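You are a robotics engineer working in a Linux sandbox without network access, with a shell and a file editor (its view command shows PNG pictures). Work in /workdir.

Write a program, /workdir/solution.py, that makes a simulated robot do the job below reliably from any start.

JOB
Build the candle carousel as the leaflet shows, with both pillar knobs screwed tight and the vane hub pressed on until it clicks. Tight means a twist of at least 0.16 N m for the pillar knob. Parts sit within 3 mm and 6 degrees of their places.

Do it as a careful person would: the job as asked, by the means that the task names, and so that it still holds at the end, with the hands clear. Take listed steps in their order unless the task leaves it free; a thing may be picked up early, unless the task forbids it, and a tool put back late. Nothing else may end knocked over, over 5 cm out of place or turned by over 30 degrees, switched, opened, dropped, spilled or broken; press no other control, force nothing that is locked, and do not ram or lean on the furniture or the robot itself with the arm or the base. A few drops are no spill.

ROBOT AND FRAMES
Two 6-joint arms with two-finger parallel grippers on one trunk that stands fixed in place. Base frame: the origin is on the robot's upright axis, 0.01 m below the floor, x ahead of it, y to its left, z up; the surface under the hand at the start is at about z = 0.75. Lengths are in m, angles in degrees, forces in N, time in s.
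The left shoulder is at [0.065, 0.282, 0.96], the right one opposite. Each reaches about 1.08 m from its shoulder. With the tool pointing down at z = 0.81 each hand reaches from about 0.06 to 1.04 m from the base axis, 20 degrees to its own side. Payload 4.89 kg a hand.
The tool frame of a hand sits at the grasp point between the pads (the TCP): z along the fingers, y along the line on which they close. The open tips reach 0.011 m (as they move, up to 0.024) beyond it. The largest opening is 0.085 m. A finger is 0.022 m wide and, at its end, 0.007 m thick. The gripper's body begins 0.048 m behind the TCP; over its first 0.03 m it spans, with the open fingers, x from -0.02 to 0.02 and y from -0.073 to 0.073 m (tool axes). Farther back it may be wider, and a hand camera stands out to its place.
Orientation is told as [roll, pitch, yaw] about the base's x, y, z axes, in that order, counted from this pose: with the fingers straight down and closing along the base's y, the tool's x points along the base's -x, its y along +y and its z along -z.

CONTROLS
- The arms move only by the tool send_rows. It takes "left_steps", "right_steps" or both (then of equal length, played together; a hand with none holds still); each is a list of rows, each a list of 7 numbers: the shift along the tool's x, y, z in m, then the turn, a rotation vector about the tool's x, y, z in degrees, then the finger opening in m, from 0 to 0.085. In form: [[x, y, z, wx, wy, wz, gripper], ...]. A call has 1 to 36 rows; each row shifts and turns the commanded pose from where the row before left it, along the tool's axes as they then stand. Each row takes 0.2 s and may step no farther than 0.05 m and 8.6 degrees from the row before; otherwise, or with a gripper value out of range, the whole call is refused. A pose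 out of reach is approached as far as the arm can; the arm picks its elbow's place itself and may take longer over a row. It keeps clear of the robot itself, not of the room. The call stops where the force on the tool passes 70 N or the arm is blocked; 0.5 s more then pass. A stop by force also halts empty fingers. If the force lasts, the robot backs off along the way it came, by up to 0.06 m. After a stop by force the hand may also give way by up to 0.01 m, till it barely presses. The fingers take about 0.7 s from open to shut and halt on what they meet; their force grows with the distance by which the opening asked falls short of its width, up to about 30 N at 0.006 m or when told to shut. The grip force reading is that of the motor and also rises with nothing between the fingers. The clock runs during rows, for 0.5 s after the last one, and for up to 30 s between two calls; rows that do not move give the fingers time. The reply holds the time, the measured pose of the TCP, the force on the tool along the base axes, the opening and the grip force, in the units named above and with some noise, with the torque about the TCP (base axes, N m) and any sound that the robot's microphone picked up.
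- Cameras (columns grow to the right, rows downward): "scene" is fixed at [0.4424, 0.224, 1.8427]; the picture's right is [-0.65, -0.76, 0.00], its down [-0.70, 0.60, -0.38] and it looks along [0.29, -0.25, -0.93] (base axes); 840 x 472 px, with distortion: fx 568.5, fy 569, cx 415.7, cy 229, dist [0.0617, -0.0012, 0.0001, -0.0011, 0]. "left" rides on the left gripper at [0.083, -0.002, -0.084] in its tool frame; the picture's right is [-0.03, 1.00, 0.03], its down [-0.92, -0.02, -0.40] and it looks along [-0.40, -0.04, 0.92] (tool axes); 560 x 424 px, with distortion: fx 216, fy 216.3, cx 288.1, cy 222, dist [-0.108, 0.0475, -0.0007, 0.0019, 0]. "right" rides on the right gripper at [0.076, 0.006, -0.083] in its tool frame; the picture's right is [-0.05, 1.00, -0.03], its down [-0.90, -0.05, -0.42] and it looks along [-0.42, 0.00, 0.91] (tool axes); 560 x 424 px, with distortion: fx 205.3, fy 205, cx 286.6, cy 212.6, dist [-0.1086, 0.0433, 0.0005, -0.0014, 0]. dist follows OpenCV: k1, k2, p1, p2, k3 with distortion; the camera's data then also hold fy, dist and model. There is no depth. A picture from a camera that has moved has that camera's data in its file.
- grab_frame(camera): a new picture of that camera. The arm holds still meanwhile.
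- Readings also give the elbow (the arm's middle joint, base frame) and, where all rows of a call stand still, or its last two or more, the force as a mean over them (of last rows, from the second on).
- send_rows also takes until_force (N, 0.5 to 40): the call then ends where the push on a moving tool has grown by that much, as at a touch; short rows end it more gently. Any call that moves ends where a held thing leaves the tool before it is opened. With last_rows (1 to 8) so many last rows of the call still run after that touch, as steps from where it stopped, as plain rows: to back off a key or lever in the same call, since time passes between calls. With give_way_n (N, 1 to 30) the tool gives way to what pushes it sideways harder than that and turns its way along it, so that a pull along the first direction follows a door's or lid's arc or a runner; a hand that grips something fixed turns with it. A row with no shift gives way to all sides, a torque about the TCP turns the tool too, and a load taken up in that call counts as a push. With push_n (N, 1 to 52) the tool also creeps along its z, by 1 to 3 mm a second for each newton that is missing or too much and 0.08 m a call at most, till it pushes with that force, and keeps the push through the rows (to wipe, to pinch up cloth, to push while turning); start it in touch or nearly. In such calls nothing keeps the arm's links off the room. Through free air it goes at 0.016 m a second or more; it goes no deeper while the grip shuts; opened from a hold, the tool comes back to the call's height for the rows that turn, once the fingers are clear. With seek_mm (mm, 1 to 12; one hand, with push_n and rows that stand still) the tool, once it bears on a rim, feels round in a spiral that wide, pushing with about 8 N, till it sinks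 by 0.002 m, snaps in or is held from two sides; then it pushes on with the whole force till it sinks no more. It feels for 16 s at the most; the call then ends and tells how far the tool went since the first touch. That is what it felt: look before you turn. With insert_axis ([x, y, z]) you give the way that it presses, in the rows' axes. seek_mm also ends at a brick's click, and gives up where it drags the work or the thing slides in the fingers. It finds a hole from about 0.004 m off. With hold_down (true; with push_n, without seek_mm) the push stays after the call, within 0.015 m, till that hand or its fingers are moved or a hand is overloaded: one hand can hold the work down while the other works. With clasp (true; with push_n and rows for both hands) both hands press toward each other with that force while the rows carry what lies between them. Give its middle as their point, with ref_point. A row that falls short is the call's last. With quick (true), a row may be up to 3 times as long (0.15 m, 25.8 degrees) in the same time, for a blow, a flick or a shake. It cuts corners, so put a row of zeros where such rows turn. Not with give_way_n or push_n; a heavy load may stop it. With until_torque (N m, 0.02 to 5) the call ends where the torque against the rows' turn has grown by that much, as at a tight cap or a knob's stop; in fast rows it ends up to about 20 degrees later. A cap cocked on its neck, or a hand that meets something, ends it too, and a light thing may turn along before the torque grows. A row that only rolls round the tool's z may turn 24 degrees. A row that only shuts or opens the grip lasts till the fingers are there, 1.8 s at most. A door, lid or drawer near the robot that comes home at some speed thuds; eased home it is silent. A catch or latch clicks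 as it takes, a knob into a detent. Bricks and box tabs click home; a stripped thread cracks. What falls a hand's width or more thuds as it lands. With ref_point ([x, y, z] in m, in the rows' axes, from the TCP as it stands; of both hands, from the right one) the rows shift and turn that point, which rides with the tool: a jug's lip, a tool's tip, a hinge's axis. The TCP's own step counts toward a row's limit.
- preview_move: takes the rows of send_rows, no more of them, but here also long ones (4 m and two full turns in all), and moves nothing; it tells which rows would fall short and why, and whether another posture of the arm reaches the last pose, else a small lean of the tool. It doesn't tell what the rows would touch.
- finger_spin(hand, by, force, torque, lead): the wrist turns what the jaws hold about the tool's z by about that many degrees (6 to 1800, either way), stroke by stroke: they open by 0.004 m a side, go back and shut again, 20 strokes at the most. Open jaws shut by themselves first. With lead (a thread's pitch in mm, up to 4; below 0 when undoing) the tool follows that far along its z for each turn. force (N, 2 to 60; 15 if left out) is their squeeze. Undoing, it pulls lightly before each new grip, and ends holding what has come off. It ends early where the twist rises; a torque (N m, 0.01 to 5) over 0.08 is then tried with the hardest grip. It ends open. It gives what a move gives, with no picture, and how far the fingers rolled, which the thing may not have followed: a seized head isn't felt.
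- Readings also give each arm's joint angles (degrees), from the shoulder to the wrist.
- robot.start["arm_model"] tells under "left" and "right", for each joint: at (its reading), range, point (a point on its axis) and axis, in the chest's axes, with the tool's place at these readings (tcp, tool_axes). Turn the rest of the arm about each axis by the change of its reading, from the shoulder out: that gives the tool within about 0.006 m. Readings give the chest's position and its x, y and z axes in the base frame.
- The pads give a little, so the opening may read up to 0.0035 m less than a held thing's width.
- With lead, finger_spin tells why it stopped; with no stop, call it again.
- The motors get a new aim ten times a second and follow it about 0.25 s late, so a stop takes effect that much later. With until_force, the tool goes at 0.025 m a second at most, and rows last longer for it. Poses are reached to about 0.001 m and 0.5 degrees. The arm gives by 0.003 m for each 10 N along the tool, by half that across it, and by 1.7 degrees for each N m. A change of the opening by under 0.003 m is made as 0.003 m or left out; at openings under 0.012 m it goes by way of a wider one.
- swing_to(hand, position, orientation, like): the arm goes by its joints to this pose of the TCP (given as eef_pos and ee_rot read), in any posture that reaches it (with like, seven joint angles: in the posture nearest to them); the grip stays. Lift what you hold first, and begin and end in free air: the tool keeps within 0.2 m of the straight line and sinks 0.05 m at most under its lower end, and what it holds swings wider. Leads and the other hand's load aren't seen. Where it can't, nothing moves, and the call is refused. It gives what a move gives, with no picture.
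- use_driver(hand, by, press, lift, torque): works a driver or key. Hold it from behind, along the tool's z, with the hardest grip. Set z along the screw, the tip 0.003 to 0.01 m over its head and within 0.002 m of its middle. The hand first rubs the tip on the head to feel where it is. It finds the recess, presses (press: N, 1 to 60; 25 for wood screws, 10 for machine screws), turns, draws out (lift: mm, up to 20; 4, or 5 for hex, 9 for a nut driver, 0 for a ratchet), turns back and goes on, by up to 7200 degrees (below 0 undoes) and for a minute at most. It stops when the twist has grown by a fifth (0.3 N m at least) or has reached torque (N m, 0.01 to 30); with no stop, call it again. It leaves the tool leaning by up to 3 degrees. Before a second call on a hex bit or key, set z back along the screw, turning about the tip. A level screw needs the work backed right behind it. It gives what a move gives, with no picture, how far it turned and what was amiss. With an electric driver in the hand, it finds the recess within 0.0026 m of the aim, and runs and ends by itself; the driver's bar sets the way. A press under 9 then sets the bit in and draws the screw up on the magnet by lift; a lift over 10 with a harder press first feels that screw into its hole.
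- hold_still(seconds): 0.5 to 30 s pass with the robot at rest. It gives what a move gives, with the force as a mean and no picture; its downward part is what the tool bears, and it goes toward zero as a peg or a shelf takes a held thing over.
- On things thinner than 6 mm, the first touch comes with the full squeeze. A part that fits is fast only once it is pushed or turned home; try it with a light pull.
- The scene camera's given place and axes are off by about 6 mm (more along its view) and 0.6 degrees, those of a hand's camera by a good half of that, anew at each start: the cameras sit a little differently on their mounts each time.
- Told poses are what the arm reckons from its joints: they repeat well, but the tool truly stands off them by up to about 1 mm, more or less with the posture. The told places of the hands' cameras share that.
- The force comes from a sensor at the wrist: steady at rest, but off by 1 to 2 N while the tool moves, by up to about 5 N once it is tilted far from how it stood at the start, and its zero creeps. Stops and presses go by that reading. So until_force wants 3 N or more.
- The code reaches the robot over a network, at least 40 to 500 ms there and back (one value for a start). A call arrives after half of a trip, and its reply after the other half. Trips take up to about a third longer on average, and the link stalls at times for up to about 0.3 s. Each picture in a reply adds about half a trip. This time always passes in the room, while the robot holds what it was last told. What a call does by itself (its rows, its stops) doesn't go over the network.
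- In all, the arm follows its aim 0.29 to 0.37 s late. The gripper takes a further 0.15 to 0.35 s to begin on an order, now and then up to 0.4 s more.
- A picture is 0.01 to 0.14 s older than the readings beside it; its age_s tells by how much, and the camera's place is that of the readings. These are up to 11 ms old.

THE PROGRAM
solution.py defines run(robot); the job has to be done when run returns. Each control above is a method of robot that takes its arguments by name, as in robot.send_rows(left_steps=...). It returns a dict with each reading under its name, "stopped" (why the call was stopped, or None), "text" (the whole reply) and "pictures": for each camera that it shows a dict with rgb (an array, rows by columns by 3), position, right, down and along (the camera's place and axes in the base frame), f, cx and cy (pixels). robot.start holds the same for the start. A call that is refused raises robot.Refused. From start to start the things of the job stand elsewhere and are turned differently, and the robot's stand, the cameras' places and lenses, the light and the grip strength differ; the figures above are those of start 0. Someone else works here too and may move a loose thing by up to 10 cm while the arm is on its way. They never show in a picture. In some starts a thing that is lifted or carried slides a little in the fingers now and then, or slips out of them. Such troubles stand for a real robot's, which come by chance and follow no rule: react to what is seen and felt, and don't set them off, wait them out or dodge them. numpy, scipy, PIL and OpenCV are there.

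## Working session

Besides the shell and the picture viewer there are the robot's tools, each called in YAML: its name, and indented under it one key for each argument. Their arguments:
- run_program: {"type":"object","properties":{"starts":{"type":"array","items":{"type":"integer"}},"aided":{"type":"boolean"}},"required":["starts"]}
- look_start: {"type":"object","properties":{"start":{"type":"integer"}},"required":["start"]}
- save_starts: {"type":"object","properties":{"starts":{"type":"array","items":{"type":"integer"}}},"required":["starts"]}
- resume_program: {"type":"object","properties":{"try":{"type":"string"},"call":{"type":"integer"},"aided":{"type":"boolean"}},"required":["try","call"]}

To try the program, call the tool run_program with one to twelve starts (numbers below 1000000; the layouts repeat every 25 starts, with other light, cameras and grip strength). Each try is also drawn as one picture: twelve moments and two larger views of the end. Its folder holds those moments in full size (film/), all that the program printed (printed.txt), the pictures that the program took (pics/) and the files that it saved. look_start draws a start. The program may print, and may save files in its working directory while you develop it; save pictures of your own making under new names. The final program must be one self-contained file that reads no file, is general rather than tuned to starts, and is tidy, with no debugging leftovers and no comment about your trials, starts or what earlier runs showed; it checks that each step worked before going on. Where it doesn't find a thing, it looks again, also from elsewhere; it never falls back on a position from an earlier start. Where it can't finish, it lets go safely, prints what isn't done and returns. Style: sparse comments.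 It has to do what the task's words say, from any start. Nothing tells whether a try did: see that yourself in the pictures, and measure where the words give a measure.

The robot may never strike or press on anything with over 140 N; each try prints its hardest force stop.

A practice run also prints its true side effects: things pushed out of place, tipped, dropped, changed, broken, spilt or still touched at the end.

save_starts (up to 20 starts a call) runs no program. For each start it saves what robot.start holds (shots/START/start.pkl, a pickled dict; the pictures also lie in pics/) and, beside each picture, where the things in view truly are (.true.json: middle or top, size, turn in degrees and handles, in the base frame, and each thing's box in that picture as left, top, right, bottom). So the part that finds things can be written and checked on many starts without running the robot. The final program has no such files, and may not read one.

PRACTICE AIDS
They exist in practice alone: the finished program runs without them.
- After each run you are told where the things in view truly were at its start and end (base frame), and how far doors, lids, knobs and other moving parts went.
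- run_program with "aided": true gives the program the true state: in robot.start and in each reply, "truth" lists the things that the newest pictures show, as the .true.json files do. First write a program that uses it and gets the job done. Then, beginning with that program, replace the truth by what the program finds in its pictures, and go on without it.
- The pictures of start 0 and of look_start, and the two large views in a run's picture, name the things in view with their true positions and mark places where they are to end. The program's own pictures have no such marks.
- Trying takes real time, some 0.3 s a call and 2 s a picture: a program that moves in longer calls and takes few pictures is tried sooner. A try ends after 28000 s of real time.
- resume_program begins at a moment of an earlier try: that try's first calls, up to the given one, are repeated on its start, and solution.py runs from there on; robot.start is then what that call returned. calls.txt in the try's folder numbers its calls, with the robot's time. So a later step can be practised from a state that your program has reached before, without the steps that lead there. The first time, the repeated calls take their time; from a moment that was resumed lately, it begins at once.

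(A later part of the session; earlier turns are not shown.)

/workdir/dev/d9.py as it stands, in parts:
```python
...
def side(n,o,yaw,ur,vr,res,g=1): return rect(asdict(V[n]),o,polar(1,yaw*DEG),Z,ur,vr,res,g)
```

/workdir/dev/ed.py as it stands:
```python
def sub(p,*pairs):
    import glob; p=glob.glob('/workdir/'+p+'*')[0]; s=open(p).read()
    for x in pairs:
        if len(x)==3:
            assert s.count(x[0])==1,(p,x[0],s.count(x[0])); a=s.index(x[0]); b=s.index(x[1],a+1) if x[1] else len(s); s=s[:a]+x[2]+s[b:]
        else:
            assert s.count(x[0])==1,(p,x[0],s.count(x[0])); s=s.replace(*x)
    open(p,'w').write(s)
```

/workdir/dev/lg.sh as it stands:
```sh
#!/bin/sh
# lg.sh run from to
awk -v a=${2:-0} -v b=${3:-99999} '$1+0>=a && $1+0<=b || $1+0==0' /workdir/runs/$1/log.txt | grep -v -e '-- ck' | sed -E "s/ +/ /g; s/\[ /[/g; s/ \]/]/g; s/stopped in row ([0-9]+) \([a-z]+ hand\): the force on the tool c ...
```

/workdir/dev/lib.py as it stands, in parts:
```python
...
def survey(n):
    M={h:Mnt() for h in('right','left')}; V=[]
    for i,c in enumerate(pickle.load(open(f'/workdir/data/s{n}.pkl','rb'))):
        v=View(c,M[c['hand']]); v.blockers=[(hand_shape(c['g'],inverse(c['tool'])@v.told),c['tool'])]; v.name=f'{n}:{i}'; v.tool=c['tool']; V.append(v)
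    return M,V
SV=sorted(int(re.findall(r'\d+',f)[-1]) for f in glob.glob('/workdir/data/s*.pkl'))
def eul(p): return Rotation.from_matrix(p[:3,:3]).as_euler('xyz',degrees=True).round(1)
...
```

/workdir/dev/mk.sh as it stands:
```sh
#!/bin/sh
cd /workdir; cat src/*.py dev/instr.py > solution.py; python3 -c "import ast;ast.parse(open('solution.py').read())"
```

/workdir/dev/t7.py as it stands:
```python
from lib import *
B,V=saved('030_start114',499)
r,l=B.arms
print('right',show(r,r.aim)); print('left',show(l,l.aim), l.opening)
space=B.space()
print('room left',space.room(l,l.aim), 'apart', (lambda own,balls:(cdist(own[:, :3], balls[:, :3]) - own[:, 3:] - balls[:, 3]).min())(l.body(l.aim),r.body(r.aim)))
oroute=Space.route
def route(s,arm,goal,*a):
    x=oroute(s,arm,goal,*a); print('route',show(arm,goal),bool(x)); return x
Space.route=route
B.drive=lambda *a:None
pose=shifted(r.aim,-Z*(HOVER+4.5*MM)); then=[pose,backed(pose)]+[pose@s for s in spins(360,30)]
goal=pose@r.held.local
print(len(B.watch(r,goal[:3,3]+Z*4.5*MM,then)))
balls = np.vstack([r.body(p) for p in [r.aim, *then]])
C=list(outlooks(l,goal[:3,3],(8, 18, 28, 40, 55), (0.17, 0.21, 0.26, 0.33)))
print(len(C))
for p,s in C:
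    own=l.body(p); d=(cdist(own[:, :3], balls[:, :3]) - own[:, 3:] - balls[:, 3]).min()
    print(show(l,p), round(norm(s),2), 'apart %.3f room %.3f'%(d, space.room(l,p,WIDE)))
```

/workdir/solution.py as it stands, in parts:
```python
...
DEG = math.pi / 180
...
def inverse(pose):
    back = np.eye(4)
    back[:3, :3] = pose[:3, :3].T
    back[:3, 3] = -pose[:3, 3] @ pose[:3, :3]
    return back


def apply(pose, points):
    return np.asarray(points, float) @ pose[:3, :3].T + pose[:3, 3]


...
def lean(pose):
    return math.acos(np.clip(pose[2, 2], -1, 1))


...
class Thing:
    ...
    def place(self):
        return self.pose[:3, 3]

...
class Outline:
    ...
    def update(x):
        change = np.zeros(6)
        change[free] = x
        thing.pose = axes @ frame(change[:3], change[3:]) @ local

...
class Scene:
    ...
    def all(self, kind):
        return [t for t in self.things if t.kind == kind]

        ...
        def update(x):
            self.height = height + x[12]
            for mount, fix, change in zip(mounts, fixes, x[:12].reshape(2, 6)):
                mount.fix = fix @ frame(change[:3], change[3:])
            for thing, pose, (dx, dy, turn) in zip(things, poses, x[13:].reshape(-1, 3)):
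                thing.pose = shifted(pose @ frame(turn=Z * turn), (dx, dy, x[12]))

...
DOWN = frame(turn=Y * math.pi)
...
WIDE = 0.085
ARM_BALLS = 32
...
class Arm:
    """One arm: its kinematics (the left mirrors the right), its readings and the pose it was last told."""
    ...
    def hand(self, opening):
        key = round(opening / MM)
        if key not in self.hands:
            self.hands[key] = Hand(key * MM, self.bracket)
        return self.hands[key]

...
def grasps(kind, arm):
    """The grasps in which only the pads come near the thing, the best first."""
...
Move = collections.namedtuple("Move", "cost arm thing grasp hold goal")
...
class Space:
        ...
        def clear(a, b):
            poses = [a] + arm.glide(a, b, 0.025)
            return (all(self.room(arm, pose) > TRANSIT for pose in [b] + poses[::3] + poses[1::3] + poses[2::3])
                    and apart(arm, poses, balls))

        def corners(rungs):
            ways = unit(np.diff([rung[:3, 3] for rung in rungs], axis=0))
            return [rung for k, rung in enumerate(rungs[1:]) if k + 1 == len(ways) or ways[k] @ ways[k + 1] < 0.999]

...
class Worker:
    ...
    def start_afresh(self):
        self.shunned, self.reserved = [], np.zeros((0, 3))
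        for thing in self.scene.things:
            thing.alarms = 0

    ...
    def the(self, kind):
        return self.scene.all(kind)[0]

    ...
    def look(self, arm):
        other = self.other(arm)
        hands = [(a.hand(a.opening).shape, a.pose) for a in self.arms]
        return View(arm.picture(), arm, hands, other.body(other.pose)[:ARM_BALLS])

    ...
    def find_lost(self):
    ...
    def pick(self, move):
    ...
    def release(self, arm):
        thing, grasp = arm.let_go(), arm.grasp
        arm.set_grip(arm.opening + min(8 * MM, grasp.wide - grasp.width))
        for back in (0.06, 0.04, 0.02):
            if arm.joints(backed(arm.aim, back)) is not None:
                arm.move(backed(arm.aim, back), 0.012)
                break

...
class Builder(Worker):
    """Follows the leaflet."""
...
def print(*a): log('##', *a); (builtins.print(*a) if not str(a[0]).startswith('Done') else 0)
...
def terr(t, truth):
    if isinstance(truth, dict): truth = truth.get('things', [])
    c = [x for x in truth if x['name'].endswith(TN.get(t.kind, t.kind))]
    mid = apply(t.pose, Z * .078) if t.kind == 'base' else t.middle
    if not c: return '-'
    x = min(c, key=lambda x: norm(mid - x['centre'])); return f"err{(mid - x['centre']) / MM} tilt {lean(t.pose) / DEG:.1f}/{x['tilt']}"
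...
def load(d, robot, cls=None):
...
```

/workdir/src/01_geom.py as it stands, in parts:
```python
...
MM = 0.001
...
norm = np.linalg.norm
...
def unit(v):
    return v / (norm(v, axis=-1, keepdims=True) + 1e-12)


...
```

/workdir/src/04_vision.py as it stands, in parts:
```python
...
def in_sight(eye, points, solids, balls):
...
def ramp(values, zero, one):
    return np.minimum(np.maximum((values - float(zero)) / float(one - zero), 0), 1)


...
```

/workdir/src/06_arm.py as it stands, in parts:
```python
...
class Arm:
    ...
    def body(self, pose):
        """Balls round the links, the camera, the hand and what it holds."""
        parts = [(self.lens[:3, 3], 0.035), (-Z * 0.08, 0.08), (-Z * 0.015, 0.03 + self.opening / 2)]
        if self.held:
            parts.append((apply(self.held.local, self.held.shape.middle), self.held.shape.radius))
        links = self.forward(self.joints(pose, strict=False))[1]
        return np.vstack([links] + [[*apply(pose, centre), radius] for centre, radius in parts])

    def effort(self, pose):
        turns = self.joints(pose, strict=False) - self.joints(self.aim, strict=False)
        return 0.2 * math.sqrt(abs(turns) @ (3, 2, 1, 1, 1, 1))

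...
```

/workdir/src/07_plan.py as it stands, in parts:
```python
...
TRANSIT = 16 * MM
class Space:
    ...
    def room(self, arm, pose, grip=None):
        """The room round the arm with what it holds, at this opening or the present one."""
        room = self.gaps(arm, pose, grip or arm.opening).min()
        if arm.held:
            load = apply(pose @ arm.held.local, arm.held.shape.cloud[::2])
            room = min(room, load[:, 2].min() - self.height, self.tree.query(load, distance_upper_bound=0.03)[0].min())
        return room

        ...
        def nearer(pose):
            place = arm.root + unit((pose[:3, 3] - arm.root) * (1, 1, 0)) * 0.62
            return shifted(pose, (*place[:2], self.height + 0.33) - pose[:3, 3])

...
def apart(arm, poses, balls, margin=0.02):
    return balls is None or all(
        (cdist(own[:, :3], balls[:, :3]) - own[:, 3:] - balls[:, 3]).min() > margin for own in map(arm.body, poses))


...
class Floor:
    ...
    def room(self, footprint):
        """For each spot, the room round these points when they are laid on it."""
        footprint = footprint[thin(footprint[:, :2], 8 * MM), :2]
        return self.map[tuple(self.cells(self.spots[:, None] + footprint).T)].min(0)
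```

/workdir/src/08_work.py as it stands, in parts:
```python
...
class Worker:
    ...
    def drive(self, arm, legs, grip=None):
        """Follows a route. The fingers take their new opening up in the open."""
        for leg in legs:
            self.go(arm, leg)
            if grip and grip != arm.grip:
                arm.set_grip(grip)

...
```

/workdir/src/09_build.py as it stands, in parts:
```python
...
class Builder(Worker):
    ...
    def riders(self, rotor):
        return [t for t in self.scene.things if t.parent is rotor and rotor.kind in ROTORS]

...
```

```bash
cd /workdir && cat > tmp/e.py <<'EOF'
import sys; sys.path.insert(0,'/workdir/dev')
from ed import sub
sub('src/07',
 ("itertools.product((0, 1), np.arange(lowest, 0.4, 0.03) + self.height)", "itertools.product(range(3), np.arange(lowest, 0.4, 0.03) + self.height)"),
 ("stops = [up[-1]] + [nearer(up[-1]), nearer(down[-1])] * detour + [down[-1]]", "stops = [up[-1], *([], [nearer(up[-1]), nearer(down[-1])], [arm.rest])[detour], down[-1]]"))
sub('src/09',
 ("        options = sorted((6 * norm(sight)", "    def riders(", '''        queue = sorted((6 * norm(sight) - 2 * min(0.8, abs(unit(sight) @ low[:3, 1])) + watcher.effort(pose), k, False)
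                       for k, (pose, sight) in enumerate(candidates))
        while queue:
            cost, k, rated = heapq.heappop(queue)
            pose, sight = candidates[k]
            if rated:
                if legs := [[]] if pose is watcher.aim else space.route(watcher, pose, 0, arm.body(arm.aim), WIDE):
                    self.drive(watcher, legs, WIDE)
                    return [arm, watcher]
            elif apart(watcher, [pose], balls, 0.03) and space.room(watcher, pose, WIDE) > TRANSIT + 4 * MM:
                seen = [in_sight(point - sight, points, solids, balls[:ARM_BALLS]).mean() for points in (skin, seat)]
                heapq.heappush(queue, (cost + ramp(seen[0], 0.3, 0) + 1.5 * ramp(seen[1], 0.6, 0), k, True))
        return [arm]

'''))
EOF
python3 tmp/e.py; cd dev; sed -i '/^balls = /,$d' t7.py; time python3 t7.py; cd ..; sh dev/lg.sh 030_start116 | grep -n -e "PICK vane" -e "##" -e "MOUNT vane" -e opening | sed -n '14,200p' | cut -c1-150
```

```text
right [761.  41. 946.] [-0. -0. 18.] q[24. 53. 42. 95. 90.  6.]
left [ 572.  -28. 1013.] [  0. -67.   0.] q[ 43.  31. 110. 201. 129.  20.] 0.0851
room left 0.025 apart 0.029198992031815474
route [783. 175. 866.] [ 0. 74. 80.] q[-9. 55. 66. 72. 25. 39.] False
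route [692. 158. 866.] [  0.  74. 120.] q[ -8.  51. 113. 216.  27. 145.] False
route [620. 158. 881.] [ -0.  74. 140.] q[ -3.  48. 129. 245.  49. 165.] False
route [790. 215. 850.] [ 0. 84. 80.] q[-12.  64.  52.  42.  23.  14.] False
route [792. 221. 881.] [ 0. 74. 80.] q[-12.  55.  61.  64.  27.  34.] False
route [668. 199. 881.] [  0.  74. 120.] q[-14.  46. 120. 210.  23. 137.] False
route [599. 178. 990.] [ -0. -67. -40.] q[ -6.  20. 136. 215.  49. -22.] False
route [653. 130. 890.] [  0.  64. 140.] q[  2.  40. 124. 222.  57. 161.] False
route [562. 114. 990.] [  0. -67. -20.] q[ 17.  22. 136. 225.  87.  -1.] True
2
114:418 opening 20.7 of 21.0
125:454 opening 24.0 of 24.4
138:501 opening 25.2 of 25.4
153:546 opening 24.5 of 25.4
168:592 opening 13.9 of 14.0
178:614 PICK vane left [876 275.4 749.7] tool [41.2 -28.1 -70.3] cost 2.3 final
181:627 ## Trying again: the vane was not gripped properly.
182:627 ## Looking for the vane.
184:639 PICK vane left [879.6 278.7 749.2] tool [-45.6 35.2 103.6] cost 3.4 final
187:653 ## Trying again: the vane was not gripped properly.
188:653 ## Looking for the vane.
190:661 PICK vane left [879.9 279 750] tool [41.6 -28.1 -68.2] cost 3.3 final
193:676 ## Trying again: the vane was not gripped properly.
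194:676 ## Looking for the vane.
196:688 PICK vane left [883.9 282.8 749.7] tool [-45.7 35.5 106.4] cost 4.3 final
199:702 ## Trying again: the vane was not gripped properly.
200:702 ## Looking for the vane.
202:711 PICK vane left [1046.8 242 750.4] tool [-37.8 -19.5 53.1] cost 3.4 final
205:724 ## Trying again: the vane was not gripped properly.
206:724 ## Looking for the vane.
208:731 PICK vane right [662.9 113.3 749.9] tool [-33.7 -1.5 82.1] cost 2.1 final
211:743 opening 12.1 of 11.8
212:743 MOUNT vane tool [.6 -12.4 37.5]
218:765 PICK vane left [883.9 282.4 749.3] tool [42.2 -28 -65.9] cost 2.6 final
221:778 ## Trying again: the vane was not gripped properly.
222:778 ## Looking for the vane.
224:790 PICK vane left [886.2 284.7 749.8] tool [41.2 -28.2 -64] cost 3.3 final
227:804 ## Trying again: the vane was not gripped properly.
228:804 ## Looking for the vane.
230:816 PICK vane left [1050.1 237.8 750] tool [-37.6 -19.8 55.7] cost 3.5 final
233:829 ## Trying again: the vane was not gripped properly.
234:829 ## Looking for the vane.
236:836 PICK vane left [1051.5 235.3 750.6] tool [-37.7 -19.5 57.3] cost 4.5 final
239:849 ## Trying again: the vane was not gripped properly.
240:849 ## Looking for the vane.
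242:856 PICK vane left [889.4 288.1 749.1] tool [-45.7 35.4 109.9] cost 3.8 final
245:872 ## Trying again: the vane was not gripped properly.
246:872 ## Looking for the vane.
251:889 PICK vane left [1052.7 233.9 750.5] tool [37.9 19.5 -121.6] cost 3.8 final
254:902 ## Trying again: the vane was not gripped properly.
255:902 ## Looking for the vane.
257:911 PICK vane left [889.5 288.1 749.9] tool [-41.8 28.2 117.7] cost 3.7 final
261:924 ## Trying again: the vane was not gripped properly.
262:924 ## Looking for the vane.
264:932 PICK vane left [1054.9 231.6 750.8] tool [39 18.9 -119.3] cost 4.8 final
267:944 opening 12.4 of 11.8
268:944 MOUNT vane tool [.4 35.6 117.5]
280:990 PICK vane left [890 289 749.7] tool [41.2 -28.2 -61.7] cost 2.4 final
283:1003 opening 12.1 of 11.8
284:1003 MOUNT vane tool [-.1 -24.6 -2.1]
290:1020 PICK vane left [774.5 84.5 749.5] tool [-5.7 8.4 -75.5] cost 2.6 
294:1033 opening 12.1 of 16.1
298:1040 PICK vane right [662.5 -63 749.3] tool [-35.1 -1.3 35.8] cost 2.5 final
301:1053 opening 12.1 of 11.8
302:1053 MOUNT vane tool [-.4 -12.5 -2.1]
308:1071 PICK vane left [1028.6 32.7 750.2] tool [-11.1 -33.3 1.9] cost 3.3 
311:1080 opening 16.8 of 16.7
315:1087 PICK vane right [651.2 -124.1 749.3] tool [-35.1 -1.3 67.3] cost 3.0 final
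318:1101 opening 12.1 of 11.8
319:1101 MOUNT vane tool [.5 -12.3 118]
325:1122 PICK vane left [1040.1 96.6 750] tool [-2.2 -33.7 -8.3] cost 2.9 
328:1137 opening 16.8 of 16.5
332:1144 PICK vane right [749.1 -21.1 749.3] tool [40.7 -28.3 -16] cost 3.3 final
335:1158 opening 12.4 of 11.8
336:1158 MOUNT vane tool [.2 -24.6 56.5]
354:1197 ## The carousel is built.
real	0m3.848s
user	0m3.756s
sys	0m0.064s
```

```bash
cd /workdir && sh dev/lg.sh 030_start116 614 640; sed -n '615,628p' runs/030_start116/calls.txt | cut -c1-200; sh dev/lg.sh 030_start116 932 1003; ls runs/030_start116/v | sort -n | awk -F. '$1>610 && $1<660' | tr '\n' ' '; cat dev/pics.py dev/ov.py
```

```text
614 m2 base .71 d[0 -.1 0] err[-.1 -.2 0] | crossbar .72 d[0 -.1 0] err[.2 .1 0] tilt .9/0 | turntable .74 d[0 0 0] err[.1 -.2 0] tilt .1/0 | hub .81 d[.4 -.9 -.1] r[.5 -.4 .3] -
614 PICK vane left [876 275.4 749.7] tool [41.2 -28.1 -70.3] cost 2.3 final
616 confirm vane True .83 moved [-.2 -.3 0] err[-.7 -.6 1.4] tilt 36.8/35
619 confirm vane True .85 moved [.2 .3 0] err[-.5 -.3 1.4] tilt 36.8/35
627 ## Trying again: the vane was not gripped properly.
627 ## Looking for the vane.
639 found vane [879.6 278.7 749.2] [-36.2 8.3 128] err[-.2 -.1 1] tilt 37.0/35
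639 PICK vane left [879.6 278.7 749.2] tool [-45.6 35.2 103.6] cost 3.4 final
615 1202.6 s send_rows
616 1202.7 s grab_frame
617 1203.7 s send_rows
618 1206.0 s send_rows
619 1206.1 s grab_frame
620 1207.2 s send_rows
621 1208.7 s send_rows
622 1209.7 s send_rows
623 1210.6 s send_rows
624 1211.6 s send_rows
625 1213.1 s send_rows
626 1214.7 s send_rows
627 1216.2 s send_rows
628 1217.8 s send_rows
932 found vane [890 289 749.7] [-36 8.5 134.7] err[-.7 -.5 1.3] tilt 36.8/35
932 PICK vane left [1054.9 231.6 750.8] tool [39 18.9 -119.3] cost 4.8 final
936 confirm vane True .84 moved [.1 -.4 0] err[-.5 -.2 2] tilt 38.0/35
939 confirm vane True .86 moved [.3 -.2 0] err[-.2 -.4 2] tilt 38.0/35
944 opening 12.4 of 11.8
944 MOUNT vane tool [.4 35.6 117.5]
950 m2 base .79 d[-.4 -.6 0] r[0 0 1.4] err[-.5 0 0] | hub .82 d[-.1 0 0] r[.1 -.2 -1] - | vane .79 d[-.5 .2 2] r[.9 .8 -.3] err[-.3 -.1 .7] tilt 1.4/5
956 m2 base .81 d[-.2 -.1 0] err[-.7 -.1 0] | hub .84 d[0 .1 0] r[.2 0 .8] - | vane .75 d[.4 -.1 -.7] r[0 -.2 -.1] err[-1.1 -.5 1.3] tilt .4/4
958 send l {uf4.5} F [-.5 .2 1.1] g12.4 STOP6
965 m2 base .80 d[.3 .2 0] err[-.3 .1 0] | hub .82 d[0 -.2 0] r[.1 0 -.1] - | vane .76 d[0 .2 0] r[0 -.1 -.2] err[-1.3 -.6 .8] tilt .7/4
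970 send l {uf4.5} F [-.5 .1 1.7] g12.4 STOP6
974 m2 base .82 d[-.3 0 0] err[-.6 .1 0] | hub .83 d[0 0 0] r[.1 0 .1] - | vane .81 d[-.3 -.1 -.3] r[0 .1 0] err[-1 -.6 1.3] tilt .5/4
979 send l {uf4.5} F [-.4 .2 1] g12.1 STOP5
983 m2 base .78 d[0 0 0] err[-.7 0 0] | hub .83 d[-.1 .2 0] r[-.1 0 -1] - | vane .78 d[.2 .1 -.1] r[-.3 -1.3 .1] err[-.3 -.5 1.1] tilt 1.8/3
985 send l {uf4.5} F [-1.2 .3 -.1] g12.1 STOP7
986 release at [860.8 -157.8 181] F [-.6 -.6 5.2]
990 m2 base .72 d[0 -.2 0] err[-.7 -.2 0] | hub .84 d[-.6 -.4 0] r[-.1 -.2 -.2] - | vane .81 d[-.9 0 -.1] r[-.7 1.1 .3] err[-.6 -.4 .5] tilt 2.1/3
990 PICK vane left [890 289 749.7] tool [41.2 -28.2 -61.7] cost 2.4 final
993 confirm vane True .84 moved [-.2 -.3 0] err[-.8 -.6 1.3] tilt 36.8/35
996 confirm vane True .81 moved [.4 .1 0] err[-.5 -.5 1.3] tilt 36.8/35
1003 opening 12.1 of 11.8
1003 MOUNT vane tool [-.1 -24.6 -2.1]
613.pkl 614.pkl 616.pkl 619.pkl 631.pkl 635.pkl 639.pkl 642.pkl 645.pkl 656.pkl 659.pkl import sys,pickle,cv2,numpy as np
r=sys.argv[1]; ims=[]
for n in sys.argv[2:]:
    if '_' in n: r=n; continue
    pic,side,_=pickle.load(open(f'/workdir/runs/{r}/v/{n}.pkl','rb')); im=cv2.imdecode(pic['rgb'],1)[:,:,::-1].copy(); cv2.putText(im,f'{n} {side}',(2,12),0,.45,(0,255,0)); ims.append(im)
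c=min(3,len(ims))
while len(ims)%c: ims.append(ims[0]*0)
cv2.imwrite('/workdir/tmp/a.png',np.vstack([np.hstack(ims[i:i+c]) for i in range(0,len(ims),c)]))
import sys,glob,cv2,numpy as np
r=sys.argv[1]; ims=[]
for n in sys.argv[2:]:
    if '_' in n: r=n; continue
    for f in sorted(glob.glob(f'/workdir/runs/{r}/ov/{int(n):04d}_*')):
        im=cv2.imread(f); ims+=[im[:,i:i+380] for i in range(0,im.shape[1],380)]
c=min(4,len(ims))
while len(ims)%c: ims.append(ims[0]*0)
cv2.imwrite('/workdir/tmp/a.png',np.vstack([np.hstack(ims[i:i+c]) for i in range(0,len(ims),c)]))
```

```bash
cd /workdir && cat > dev/x3.py <<'EOF'

def _b(s):
    s.survey()
    rnd = np.random.default_rng(int(abs(s.the('base').place[0]) * 1e5))
    osg = Arm.set_grip
    st = {}
    def sg(a, o):
        if o == 0 and st:
            d = inverse(st['t'].pose @ st['m'].hold) @ a.pose
            st['d'] = apply(d, st['m'].grasp.pad) - st['m'].grasp.pad; st['F'] = a.force
        osg(a, o)
        if o == 0 and st: st['o'] = a.opening; s.look(a); st['n'] = R_.n
    Arm.set_grip = sg
    done = 0
    for k in range(200):
        vs = [t for t in s.scene.all('vane') if lean(t.pose) > 20 * DEG]
        if not vs or done >= 14: break
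        t = vs[rnd.integers(len(vs))]; arm = s.arms[rnd.integers(2)]
        G = [g for g in grasps('vane', arm) if g.final]; g = G[rnd.integers(len(G))]
        s.start_afresh()
        c = s.space(t).cost(arm, t.pose @ g.pose, g, t.sunk, 6)
        if c > 6: continue
        m = Move(c, arm, t, g, g.pose, t.pose); st.clear(); st.update(t=t, m=m); done += 1
        low = apply(g.pose, arm.hand(g.width).corners[0])[:, 2].min() / MM
        tilt = lean(g.pose @ DOWN) / DEG * np.sign(g.pose[0, 2]); before = t.pose; e = terr(t, R_.truth)
        try:
            t.sunk = 1 * MM; s.pick(m); ok = 'OK '; s.release(arm); t.lost = True
        except Trouble as x: ok = str(x)[-12:]
        t.sunk = 18 * MM
        builtins.print(f'{ok} {arm.side[0]} roll{eul(before)[0]:.0f} tilt{tilt:.0f} floor{low:.0f} w{g.wide/MM:.0f} o{st.get("o",-1)/MM:.1f} d{st.get("d",0)/MM} F{st.get("F")} n{st.get("n")}')
        st.clear(); globals()['print'] = log
        try: s.find_lost()
        except Trouble: break
Builder.build = _b; Builder.withdraw = lambda s: 0
EOF
sh dev/mk.sh; cat dev/x3.py >> solution.py; cd dev; cat > t8.py <<'EOF'
from lib import *
for n in SV:
    w=pickle.load(open(f'/workdir/data/w{n}.pkl','rb')); print(n,sum(k=='vane' and lean(p)>.3 for k,p in w['things']),end='; ')
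EOF
python3 t8.py
```

```text
100 5; 101 4; 102 3; 103 3; 104 4; 105 4; 106 4; 107 6; 108 4; 109 5; 110 3; 111 5; 112 4; 113 5; 114 5; 115 3; 116 6; 117 4; 118 4; 119 6; 120 5; 121 5; 122 4; 123 4; 
```

run_program:
  starts: [116,119,107,120]
  aided: true

```text
start 116: the program ran to its end; ended at 681 s after 433 calls; force stops 0; side effects: none; picture: runs/037_start116/film.png
truly, at the start (base frame, m): carousel base middle [0.849, -0.145, 0.816], turned -100.0 degrees; turntable middle [1.006, -0.564, 0.817], turned -91.0 degrees; snowman middle [0.653, -0.45, 0.768], turned 128.0 degrees; fir tree middle [0.766, -0.291, 0.768], turned -53.0 degrees; fir tree middle [0.881, -0.317, 0.768], turned 112.0 degrees; pillar middle [0.862, -0.376, 0.806], turned -150.0 degrees; pillar middle [0.88, -0.42, 0.806], turned 166.0 degrees; crossbar middle [0.695, -0.146, 0.744], turned -106.0 degrees; vane middle [0.673, 0.158, 0.744], turned 75.0 degrees; vane middle [0.788, 0.04, 0.744], turned -75.0 degrees; vane middle [0.848, 0.312, 0.744], turned 126.0 degrees; vane middle [0.995, 0.103, 0.744], turned 171.0 degrees; vane middle [0.983, 0.033, 0.744], turned 177.0 degrees; vane middle [1.085, 0.268, 0.744], turned 32.0 degrees; cream tealight middle [0.805, -0.344, 0.746], turned -69.0 degrees; cream tealight middle [0.755, -0.44, 0.746], turned 24.0 degrees
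truly, at the end (base frame, m): carousel base middle [0.849, -0.145, 0.816], turned -100.0 degrees; turntable middle [1.006, -0.564, 0.817], turned -91.0 degrees; snowman middle [0.653, -0.45, 0.768], turned 128.0 degrees; fir tree middle [0.766, -0.291, 0.768], turned -53.0 degrees; fir tree middle [0.881, -0.317, 0.768], turned 112.0 degrees; pillar middle [0.862, -0.376, 0.806], turned -150.0 degrees; pillar middle [0.88, -0.42, 0.806], turned 166.0 degrees; crossbar middle [0.695, -0.146, 0.744], turned -106.0 degrees; vane middle [0.677, 0.156, 0.744], turned 73.0 degrees; vane middle [0.788, 0.04, 0.744], turned -75.0 degrees; vane middle [0.849, 0.313, 0.744], turned 124.0 degrees; vane middle [0.995, 0.103, 0.744], turned 171.0 degrees; vane middle [0.983, 0.033, 0.744], turned 177.0 degrees; vane middle [1.085, 0.267, 0.744], turned 32.0 degrees; cream tealight middle [0.805, -0.344, 0.746], turned -69.0 degrees; cream tealight middle [0.755, -0.44, 0.746], turned 24.0 degrees
OK  l roll-36 tilt12 floor5 w23 o12.4 d[ 0.2  0.4 -0.7] F[-0.4 -0.2  0.3] n57
OK  l roll-34 tilt12 floor5 w23 o12.1 d[-0.   0.2 -0.3] F[ 0.3 -0.7  0.7] n81
OK  l roll-36 tilt-0 floor5 w20 o12.1 d[0.9 0.6 0.1] F[ 1.1 -0.8  1.2] n108
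OK  l roll-35 tilt12 floor3 w20 o12.4 d[ 0.7 -0.7 -1.1] F[ 0.4 -0.1  1.3] n137
OK  l roll-35 tilt25 floor3 w23 o12.1 d[-0.   1.2 -1. ] F[-0.3 -0.4  0.7] n163
OK  r roll-36 tilt35 floor5 w20 o12.1 d[ 0.9  1.6 -2.5] F[-1.6  1.1 -1.6] n186
OK  r roll-35 tilt-0 floor5 w23 o12.4 d[-0.9  2.  -2.9] F[-0.5  0.1  0. ] n213
OK  r roll-37 tilt35 floor5 w23 o12.4 d[ 1.   1.6 -2.4] F[-1.7  0.6 -2. ] n242
OK  l roll-34 tilt-12 floor5 w20 o12.1 d[ 0.8 -1.2 -1.5] F[-0.9 -0.3  1. ] n273
OK  r roll-36 tilt25 floor3 w20 o12.4 d[-0.2 -1.9 -2.5] F[-1.2  0.5 -1.6] n300
OK  l roll-35 tilt12 floor3 w23 o12.1 d[-0.1  0.2 -0.5] F[-0.5 -0.4  1.4] n328
OK  r roll-35 tilt12 floor3 w20 o12.4 d[ 0.5  1.9 -1.9] F[-0.5  0.5 -0.8] n356
OK  l roll-34 tilt25 floor5 w23 o12.1 d[-0.9 -1.  -1.1] F[-0.4 -1.   1.3] n388
OK  l roll-36 tilt-0 floor5 w23 o12.1 d[ 0.5 -0.2 -0.3] F[-0.2 -0.7  1.5] n417

start 119: the program ran to its end; ended at 727 s after 446 calls; force stops 0; side effects: none; picture: runs/037_start119/film.png
truly, at the start (base frame, m): carousel base middle [0.808, -0.156, 0.811], turned -101.0 degrees; turntable middle [0.801, -0.593, 0.824], turned -9.0 degrees; snowman middle [0.991, -0.235, 0.763], turned 30.0 degrees; fir tree middle [0.683, -0.505, 0.763], turned -92.0 degrees; fir tree middle [0.849, -0.342, 0.763], turned -72.0 degrees; pillar middle [0.853, -0.448, 0.801], turned -153.0 degrees; pillar middle [0.821, -0.477, 0.801], turned 0.0 degrees; crossbar middle [0.612, -0.2, 0.739], turned 75.0 degrees; vane middle [0.73, 0.28, 0.74], turned -130.0 degrees; vane middle [0.838, 0.302, 0.74], turned 82.0 degrees; vane middle [0.795, 0.096, 0.74], turned 95.0 degrees; vane middle [1.055, 0.191, 0.74], turned -21.0 degrees; vane middle [1.023, 0.088, 0.74], turned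 169.0 degrees; vane middle [0.955, -0.005, 0.74], turned -140.0 degrees; cream tealight middle [0.654, -0.583, 0.741], turned -101.0 degrees; cream tealight middle [0.566, -0.538, 0.741], turned -26.0 degrees
truly, at the end (base frame, m): carousel base middle [0.808, -0.156, 0.811], turned -101.0 degrees; turntable middle [0.801, -0.593, 0.824], turned -9.0 degrees; snowman middle [0.991, -0.235, 0.763], turned 30.0 degrees; fir tree middle [0.683, -0.505, 0.763], turned -92.0 degrees; fir tree middle [0.849, -0.342, 0.763], turned -72.0 degrees; pillar middle [0.853, -0.448, 0.801], turned -153.0 degrees; pillar middle [0.821, -0.477, 0.801], turned 0.0 degrees; crossbar middle [0.612, -0.2, 0.739], turned 75.0 degrees; vane middle [0.731, 0.28, 0.74], turned -133.0 degrees; vane middle [0.839, 0.301, 0.74], turned 80.0 degrees; vane middle [0.798, 0.096, 0.74], turned 94.0 degrees; vane middle [1.055, 0.191, 0.74], turned -21.0 degrees; vane middle [1.023, 0.088, 0.74], turned 169.0 degrees; vane middle [0.955, -0.005, 0.74], turned -140.0 degrees; cream tealight middle [0.654, -0.583, 0.741], turned -101.0 degrees; cream tealight middle [0.566, -0.538, 0.741], turned -26.0 degrees
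OK  l roll-34 tilt0 floor5 w23 o11.9 d[ 0.3 -0.8 -0.8] F[-0.3 -1.   0.2] n54
OK  r roll-35 tilt25 floor5 w23 o12.2 d[ 0.6  1.  -1.5] F[-0.8 -1.4  0.6] n83
OK  r roll-35 tilt35 floor5 w23 o11.9 d[-1.4 -1.2 -1.9] F[-0.5 -1.9  0.6] n113
OK  l roll-35 tilt12 floor3 w20 o11.9 d[-0.4  0.9 -0.3] F[ 0.2 -1.6 -0.1] n142
OK  r roll-36 tilt35 floor3 w20 o11.9 d[ 0.5  1.1 -1.5] F[-1.3 -2.1  0.4] n170
OK  l roll-35 tilt35 floor3 w23 o11.9 d[-0.7  0.  -0.5] F[-0.4  0.8 -0.5] n201
OK  r roll-35 tilt-0 floor5 w20 o12.2 d[-0.1  2.  -2. ] F[ 0.6 -0.5  1.3] n232
OK  l roll-35 tilt-25 floor5 w20 o11.9 d[ 0.3 -0.4 -0.6] F[ 0.1 -0.4 -0.4] n261
OK  r roll-35 tilt25 floor5 w20 o11.9 d[ 0.7  2.1 -3. ] F[ 0.4 -1.   1.1] n288
OK  l roll-35 tilt35 floor3 w23 o12.2 d[-0.9 -0.7 -0.9] F[-0.9  0.4 -0.8] n317
OK  l roll-35 tilt12 floor3 w23 o12.2 d[-0.5 -1.2 -1.8] F[-0.2 -1.1 -0.8] n346
OK  r roll-36 tilt25 floor5 w20 o12.2 d[-0.3 -2.4 -2.6] F[-0.9 -1.8  0.5] n376
OK  l roll-36 tilt12 floor3 w20 o12.2 d[ 0.2  1.5 -1.8] F[-0.7  0.4 -0.6] n402
OK  l roll-35 tilt-12 floor5 w20 o12.2 d[-0.1  1.5 -1.7] F[0.3 0.8 0.3] n430

start 107: the program ran to its end; ended at 1038 s after 471 calls; force stops 0; side effects: none; picture: runs/037_start107/film.png
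truly, at the start (base frame, m): carousel base middle [0.857, -0.326, 0.816], turned 174.0 degrees; turntable middle [0.857, -0.644, 0.817], turned -27.0 degrees; snowman middle [0.577, -0.419, 0.768], turned -158.0 degrees; fir tree middle [0.639, -0.378, 0.768], turned -12.0 degrees; fir tree middle [0.671, -0.672, 0.768], turned 17.0 degrees; pillar middle [0.763, -0.464, 0.806], turned 59.0 degrees; pillar middle [0.761, -0.504, 0.806], turned -7.0 degrees; crossbar middle [0.605, -0.207, 0.744], turned 104.0 degrees; vane middle [0.805, 0.158, 0.744], turned 179.0 degrees; vane middle [0.701, -0.255, 0.744], turned -95.0 degrees; vane middle [0.756, 0.037, 0.744], turned 71.0 degrees; vane middle [1.016, 0.026, 0.744], turned -104.0 degrees; vane middle [0.855, -0.172, 0.744], turned 148.0 degrees; vane middle [0.953, -0.118, 0.744], turned -29.0 degrees; cream tealight middle [0.571, -0.496, 0.746], turned 166.0 degrees; cream tealight middle [0.576, -0.334, 0.746], turned -106.0 degrees
truly, at the end (base frame, m): carousel base middle [0.857, -0.326, 0.816], turned 174.0 degrees; turntable middle [0.857, -0.644, 0.817], turned -27.0 degrees; snowman middle [0.577, -0.419, 0.768], turned -158.0 degrees; fir tree middle [0.639, -0.378, 0.768], turned -12.0 degrees; fir tree middle [0.671, -0.672, 0.768], turned 17.0 degrees; pillar middle [0.763, -0.464, 0.806], turned 59.0 degrees; pillar middle [0.761, -0.504, 0.806], turned -7.0 degrees; crossbar middle [0.605, -0.207, 0.744], turned 104.0 degrees; vane middle [0.804, 0.16, 0.744], turned 176.0 degrees; vane middle [0.7, -0.255, 0.744], turned -94.0 degrees; vane middle [0.756, 0.037, 0.744], turned 71.0 degrees; vane middle [1.016, 0.026, 0.744], turned -104.0 degrees; vane middle [0.855, -0.172, 0.744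], turned 148.0 degrees; vane middle [0.953, -0.117, 0.744], turned -29.0 degrees; cream tealight middle [0.571, -0.496, 0.746], turned 166.0 degrees; cream tealight middle [0.576, -0.334, 0.746], turned -106.0 degrees
OK  r roll-35 tilt-25 floor3 w23 o11.9 d[ 0.7 -0.6 -0.3] F[-1.2 -1.   1.3] n57
OK  r roll-35 tilt35 floor3 w23 o11.9 d[ 0.5  0.6 -0.4] F[ 0.6 -0.5  0.5] n87
OK  r roll-35 tilt-35 floor5 w20 o12.5 d[ 1.9 -1.4 -1. ] F[-0.8 -1.9  2.4] n119
OK  r roll-36 tilt35 floor3 w20 o11.9 d[-0.2  0.  -0.6] F[ 0.5 -0.4  0.5] n148
OK  r roll-36 tilt-12 floor5 w23 o11.9 d[ 0.2  0.3 -0.6] F[-0.4  0.2  0.8] n180
OK  l roll-36 tilt12 floor3 w23 o11.9 d[-0.4  0.6  0.4] F[ 0.6 -1.6 -0.2] n210
OK  r roll-35 tilt35 floor3 w23 o11.9 d[ 0.5 -0.1 -1.4] F[ 0.8 -0.5  0.4] n239
OK  r roll-35 tilt35 floor5 w23 o12.5 d[ 0.4  1.  -1.3] F[ 0.7 -1.   0.3] n271
OK  l roll-35 tilt12 floor3 w20 o11.9 d[-0.1 -1.1  1.1] F[ 0.5 -2.   0.3] n299
OK  r roll-35 tilt35 floor5 w20 o12.5 d[ 0.3  0.6 -1.7] F[ 0.8 -0.8  0. ] n331
OK  l roll-37 tilt12 floor3 w23 o11.9 d[-0.  -0.6 -0.4] F[ 0.3 -1.8 -0.1] n363
OK  r roll-33 tilt-12 floor3 w23 o11.9 d[-0.4  1.3 -1. ] F[-0.4 -0.4  1.1] n396
OK  r roll-36 tilt-12 floor5 w20 o11.9 d[-0.7  0.8 -0.5] F[-0.3  0.1  1.3] n427
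OK  l roll-35 tilt35 floor5 w23 o11.9 d[0.6 0.3 0.5] F[-1.7  2.1  1. ] n457

start 120: the program ran to its end; ended at 709 s after 436 calls; force stops 0; side effects: none; picture: runs/037_start120/film.png
truly, at the start (base frame, m): carousel base middle [0.829, 0.06, 0.809], turned -83.0 degrees; turntable middle [1.021, -0.298, 0.81], turned 166.0 degrees; snowman middle [0.756, -0.17, 0.761], turned -7.0 degrees; fir tree middle [1.042, -0.158, 0.761], turned 108.0 degrees; fir tree middle [0.683, -0.16, 0.761], turned -130.0 degrees; pillar middle [0.95, -0.139, 0.799], turned -119.0 degrees; pillar middle [0.917, -0.199, 0.799], turned 170.0 degrees; crossbar middle [0.698, 0.018, 0.737], turned -83.0 degrees; vane middle [0.724, 0.474, 0.737], turned 104.0 degrees; vane middle [0.694, 0.285, 0.753], turned -3.0 degrees; vane middle [0.642, 0.483, 0.737], turned 97.0 degrees; vane middle [1.005, 0.184, 0.737], turned 96.0 degrees; vane middle [0.981, 0.427, 0.737], turned -33.0 degrees; vane middle [1.022, 0.285, 0.737], turned 5.0 degrees; cream tealight middle [0.68, -0.105, 0.739], turned -154.0 degrees; cream tealight middle [0.747, -0.3, 0.739], turned -163.0 degrees
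truly, at the end (base frame, m): carousel base middle [0.829, 0.06, 0.809], turned -83.0 degrees; turntable middle [1.021, -0.298, 0.81], turned 166.0 degrees; snowman middle [0.756, -0.17, 0.761], turned -7.0 degrees; fir tree middle [1.042, -0.158, 0.761], turned 108.0 degrees; fir tree middle [0.683, -0.16, 0.761], turned -130.0 degrees; pillar middle [0.95, -0.139, 0.799], turned -119.0 degrees; pillar middle [0.917, -0.199, 0.799], turned 170.0 degrees; crossbar middle [0.698, 0.018, 0.737], turned -83.0 degrees; vane middle [0.725, 0.473, 0.737], turned 104.0 degrees; vane middle [0.694, 0.285, 0.753], turned -3.0 degrees; vane middle [0.65, 0.483, 0.737], turned 97.0 degrees; vane middle [1.005, 0.184, 0.737], turned 96.0 degrees; vane middle [0.981, 0.428, 0.737], turned -33.0 degrees; vane middle [1.022, 0.285, 0.737], turned 4.0 degrees; cream tealight middle [0.68, -0.105, 0.739], turned -154.0 degrees; cream tealight middle [0.747, -0.3, 0.739], turned -163.0 degrees
OK  r roll-35 tilt35 floor5 w20 o11.9 d[-0.4  0.9 -1.3] F[ 0.5 -0.2 -0.1] n56
OK  l roll-35 tilt35 floor5 w23 o12.4 d[ 0.1  0.1 -0.2] F[-0.4 -0.9 -1.4] n84
OK  l roll-35 tilt12 floor5 w23 o12.4 d[ 0.2  0.7 -0.6] F[ 0.1 -1.4 -0.9] n114
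OK  l roll-35 tilt35 floor5 w20 o11.9 d[-0.5 -0.1  0.5] F[-0.4 -1.3 -1.8] n142
OK  l roll-35 tilt35 floor5 w23 o11.9 d[0.1 0.3 0.2] F[-1.   0.6  0.7] n169
OK  l roll-35 tilt25 floor5 w20 o11.9 d[-0.4  0.2 -0.1] F[-0.5 -1.5 -1.1] n198
OK  l roll-35 tilt25 floor5 w23 o11.9 d[-0.2  0.1 -0.8] F[ 0.3 -1.3 -1.8] n226
OK  l roll-35 tilt25 floor3 w23 o11.9 d[-0.5 -0.6 -0.5] F[-0.2 -1.4 -1.2] n254
OK  l roll-35 tilt12 floor3 w20 o12.4 d[-0.1 -1.1 -1.1] F[-0.1 -1.3 -1.1] n283
OK  l roll-35 tilt35 floor5 w20 o12.4 d[-0.6 -0.7 -1.8] F[-1.6  0.8  0.8] n311
OK  l roll-36 tilt-0 floor5 w20 o12.4 d[-0.1  1.8 -1.7] F[-1.4 -1.  -0.6] n340
OK  l roll-35 tilt25 floor5 w23 o11.9 d[-0.5 -0.6 -1.3] F[-0.7 -1.  -1.9] n367
OK  l roll-35 tilt12 floor5 w20 o11.9 d[-0.2 -0.5 -1.2] F[-1.4  0.4  0.5] n394
OK  l roll-35 tilt35 floor3 w23 o11.9 d[ 0.6  0.9 -1.3] F[-0.9 -0.8 -1.2] n420
```

```bash
cd /workdir/dev && cat > t8.py <<'EOF'
from lib import *
for run in ('037_start116','037_start119'):
  ns=sorted(int(f.split('/')[-1][:-4]) for f in glob.glob(f'/workdir/runs/{run}/v/*.pkl'))
  for l in open(f'/workdir/runs/{run}/printed.txt'):
    if not l.startswith('OK'): continue
    n=int(l.split(' n')[-1]); out=[]
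    for k in ns[ns.index(n)-2:ns.index(n)+1]:
        pic,side,d=pickle.load(open(f'/workdir/runs/{run}/v/{k}.pkl','rb')); a=d['A'][side=='left']
        out.append(((a['pose']-a['aim'])[:3,3]*1e3).round(1))
    print(l[4:24],n-ns[ns.index(n)-1],*out,(a['aim'][:3,3]*1e3).round(),a['aim'][:3,2].round(1))
EOF
python3 t8.py
```

```text
l roll-36 tilt12 flo 7 [-0.5  0.8  0.3] [-0.2  0.7  0.4] [-0.2  0.7  0.2] [1053.  265.  773.] [ 0.4 -0.4 -0.8]
l roll-34 tilt12 flo 7 [-0.9 -0.1 -0.1] [-0.9  0.5  0.6] [-0.2  0.6  0.2] [651. 135. 773.] [ 0.6 -0.1 -0.8]
l roll-36 tilt-0 flo 7 [-0.2  0.6  0.1] [-0.4  0.6  0.5] [-0.7  1.5 -0. ] [853. 279. 770.] [ 0.5  0.2 -0.8]
l roll-35 tilt12 flo 7 [-1.1  0.8  0.4] [-0.7  1.   0.7] [-0.8  0.8  0.6] [652. 134. 770.] [ 0.6 -0.1 -0.8]
l roll-35 tilt25 flo 7 [-1.3  0.2  1.5] [-1.6  0.3  1.1] [-1.7  0.5  0.8] [1050.  262.  772.] [ 0.5 -0.3 -0.8]
r roll-36 tilt35 flo 6 [-2.9 -0.4  1.3] [-2.6  0.3  1.3] [-3.   0.3  1. ] [652. 128. 774.] [ 0.6  0.3 -0.7]
r roll-35 tilt-0 flo 7 [-3.4  0.2  0.9] [-3.5  0.3  1.3] [-3.7  0.8  0.9] [657. 133. 772.] [ 0.5 -0.3 -0.8]
r roll-37 tilt35 flo 6 [-3.3  0.7  1.5] [-2.8  0.6  1.5] [-3.   0.3  1. ] [653. 127. 774.] [ 0.6  0.3 -0.7]
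l roll-34 tilt-12 fl 6 [-1.1  1.3  0.5] [-0.8  2.   0.7] [-0.3  1.5  0.9] [653. 132. 773.] [ 0.4 -0.5 -0.8]
r roll-36 tilt25 flo 7 [-2.3  0.3  2.2] [-2.   0.4  1.1] [-2.6  0.1  1.2] [654. 131. 772.] [ 0.6  0.1 -0.8]
l roll-35 tilt12 flo 5 [-0.6  1.4  0.4] [-0.3  1.4  0.2] [-0.4  1.2  0.3] [654. 132. 771.] [ 0.6 -0.1 -0.8]
r roll-35 tilt12 flo 7 [-2.5 -0.2  1.7] [-2.7 -0.   1.6] [-1.8 -0.1  1.1] [657. 134. 771.] [ 0.6 -0.1 -0.8]
l roll-34 tilt25 flo 7 [-1.4  1.5  0.3] [-1.1  1.8  0.5] [-1.1  2.2  1. ] [654. 129. 774.] [ 0.6  0.1 -0.8]
l roll-36 tilt-0 flo 7 [-1.3  2.   0.3] [-0.5  2.1  0.1] [-1.2  2.2  0.3] [854. 278. 770.] [ 0.5  0.2 -0.8]
l roll-34 tilt0 floo 4 [0.2 0.8 0.5] [-0.5  0.6  0.5] [0.  0.3 0.6] [760. 292. 767.] [-0.3  0.5 -0.8]
r roll-35 tilt25 flo 6 [-1.8  1.3  1.2] [-1.5  1.2  1.6] [-1.8  1.5  1.6] [784.  61. 769.] [ 0.5  0.4 -0.8]
r roll-35 tilt35 flo 7 [-3.   1.7  2.4] [-2.5  1.5  1.9] [-2.5  2.1  2.1] [818. 266. 769.] [ 0.5  0.4 -0.7]
l roll-35 tilt12 flo 7 [0.3 0.6 0.3] [0.  0.  1.1] [0.4 0.3 0.4] [761. 293. 766.] [-0.5  0.3 -0.8]
r roll-36 tilt35 flo 5 [-1.   1.2  1.2] [-1.6  1.3  1.1] [-1.5  1.2  2. ] [785.  58. 767.] [ 0.4  0.5 -0.7]
l roll-35 tilt35 flo 7 [-0.1  0.2  0.6] [-0.2  0.2  1. ] [-0.6  0.6  0.7] [785.  61. 767.] [ 0.4  0.5 -0.7]
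r roll-35 tilt-0 flo 7 [-1.3  0.9  1.5] [-1.8  1.3  1.9] [-1.2  1.3  1.3] [785.  65. 768.] [ 0.6 -0.1 -0.8]
l roll-35 tilt-25 fl 6 [0.2 0.6 1.5] [-0.4  0.4  2. ] [-0.5  0.6  1.6] [759. 286. 767.] [-0.   0.7 -0.7]
r roll-35 tilt25 flo 6 [-2.3  1.6  3. ] [-2.5  1.   2.3] [-2.5  1.3  2.5] [818. 271. 770.] [ 0.6  0.2 -0.8]
l roll-35 tilt35 flo 7 [0.2 0.3 1.6] [0.3 0.7 1.6] [0.4 0.5 1.9] [818. 271. 767.] [ 0.5  0.4 -0.7]
l roll-35 tilt12 flo 7 [-0.1  0.4  2.4] [-0.   1.1  2. ] [0.  0.  2.3] [761. 290. 767.] [-0.5  0.3 -0.8]
r roll-36 tilt25 flo 7 [-2.   0.2  2.7] [-2.1  0.2  2.4] [-1.7  0.5  2.6] [784.  62. 769.] [ 0.5  0.3 -0.8]
l roll-36 tilt12 flo 4 [0.1 0.7 2.1] [0.  0.7 1.8] [0.2 0.1 2.5] [784.  66. 766.] [ 0.6  0.1 -0.8]
l roll-35 tilt-12 fl 7 [0.3 0.1 2.6] [0.3 0.4 2.3] [0.2 0.5 2.1] [819. 276. 767.] [ 0.5 -0.4 -0.8]
```

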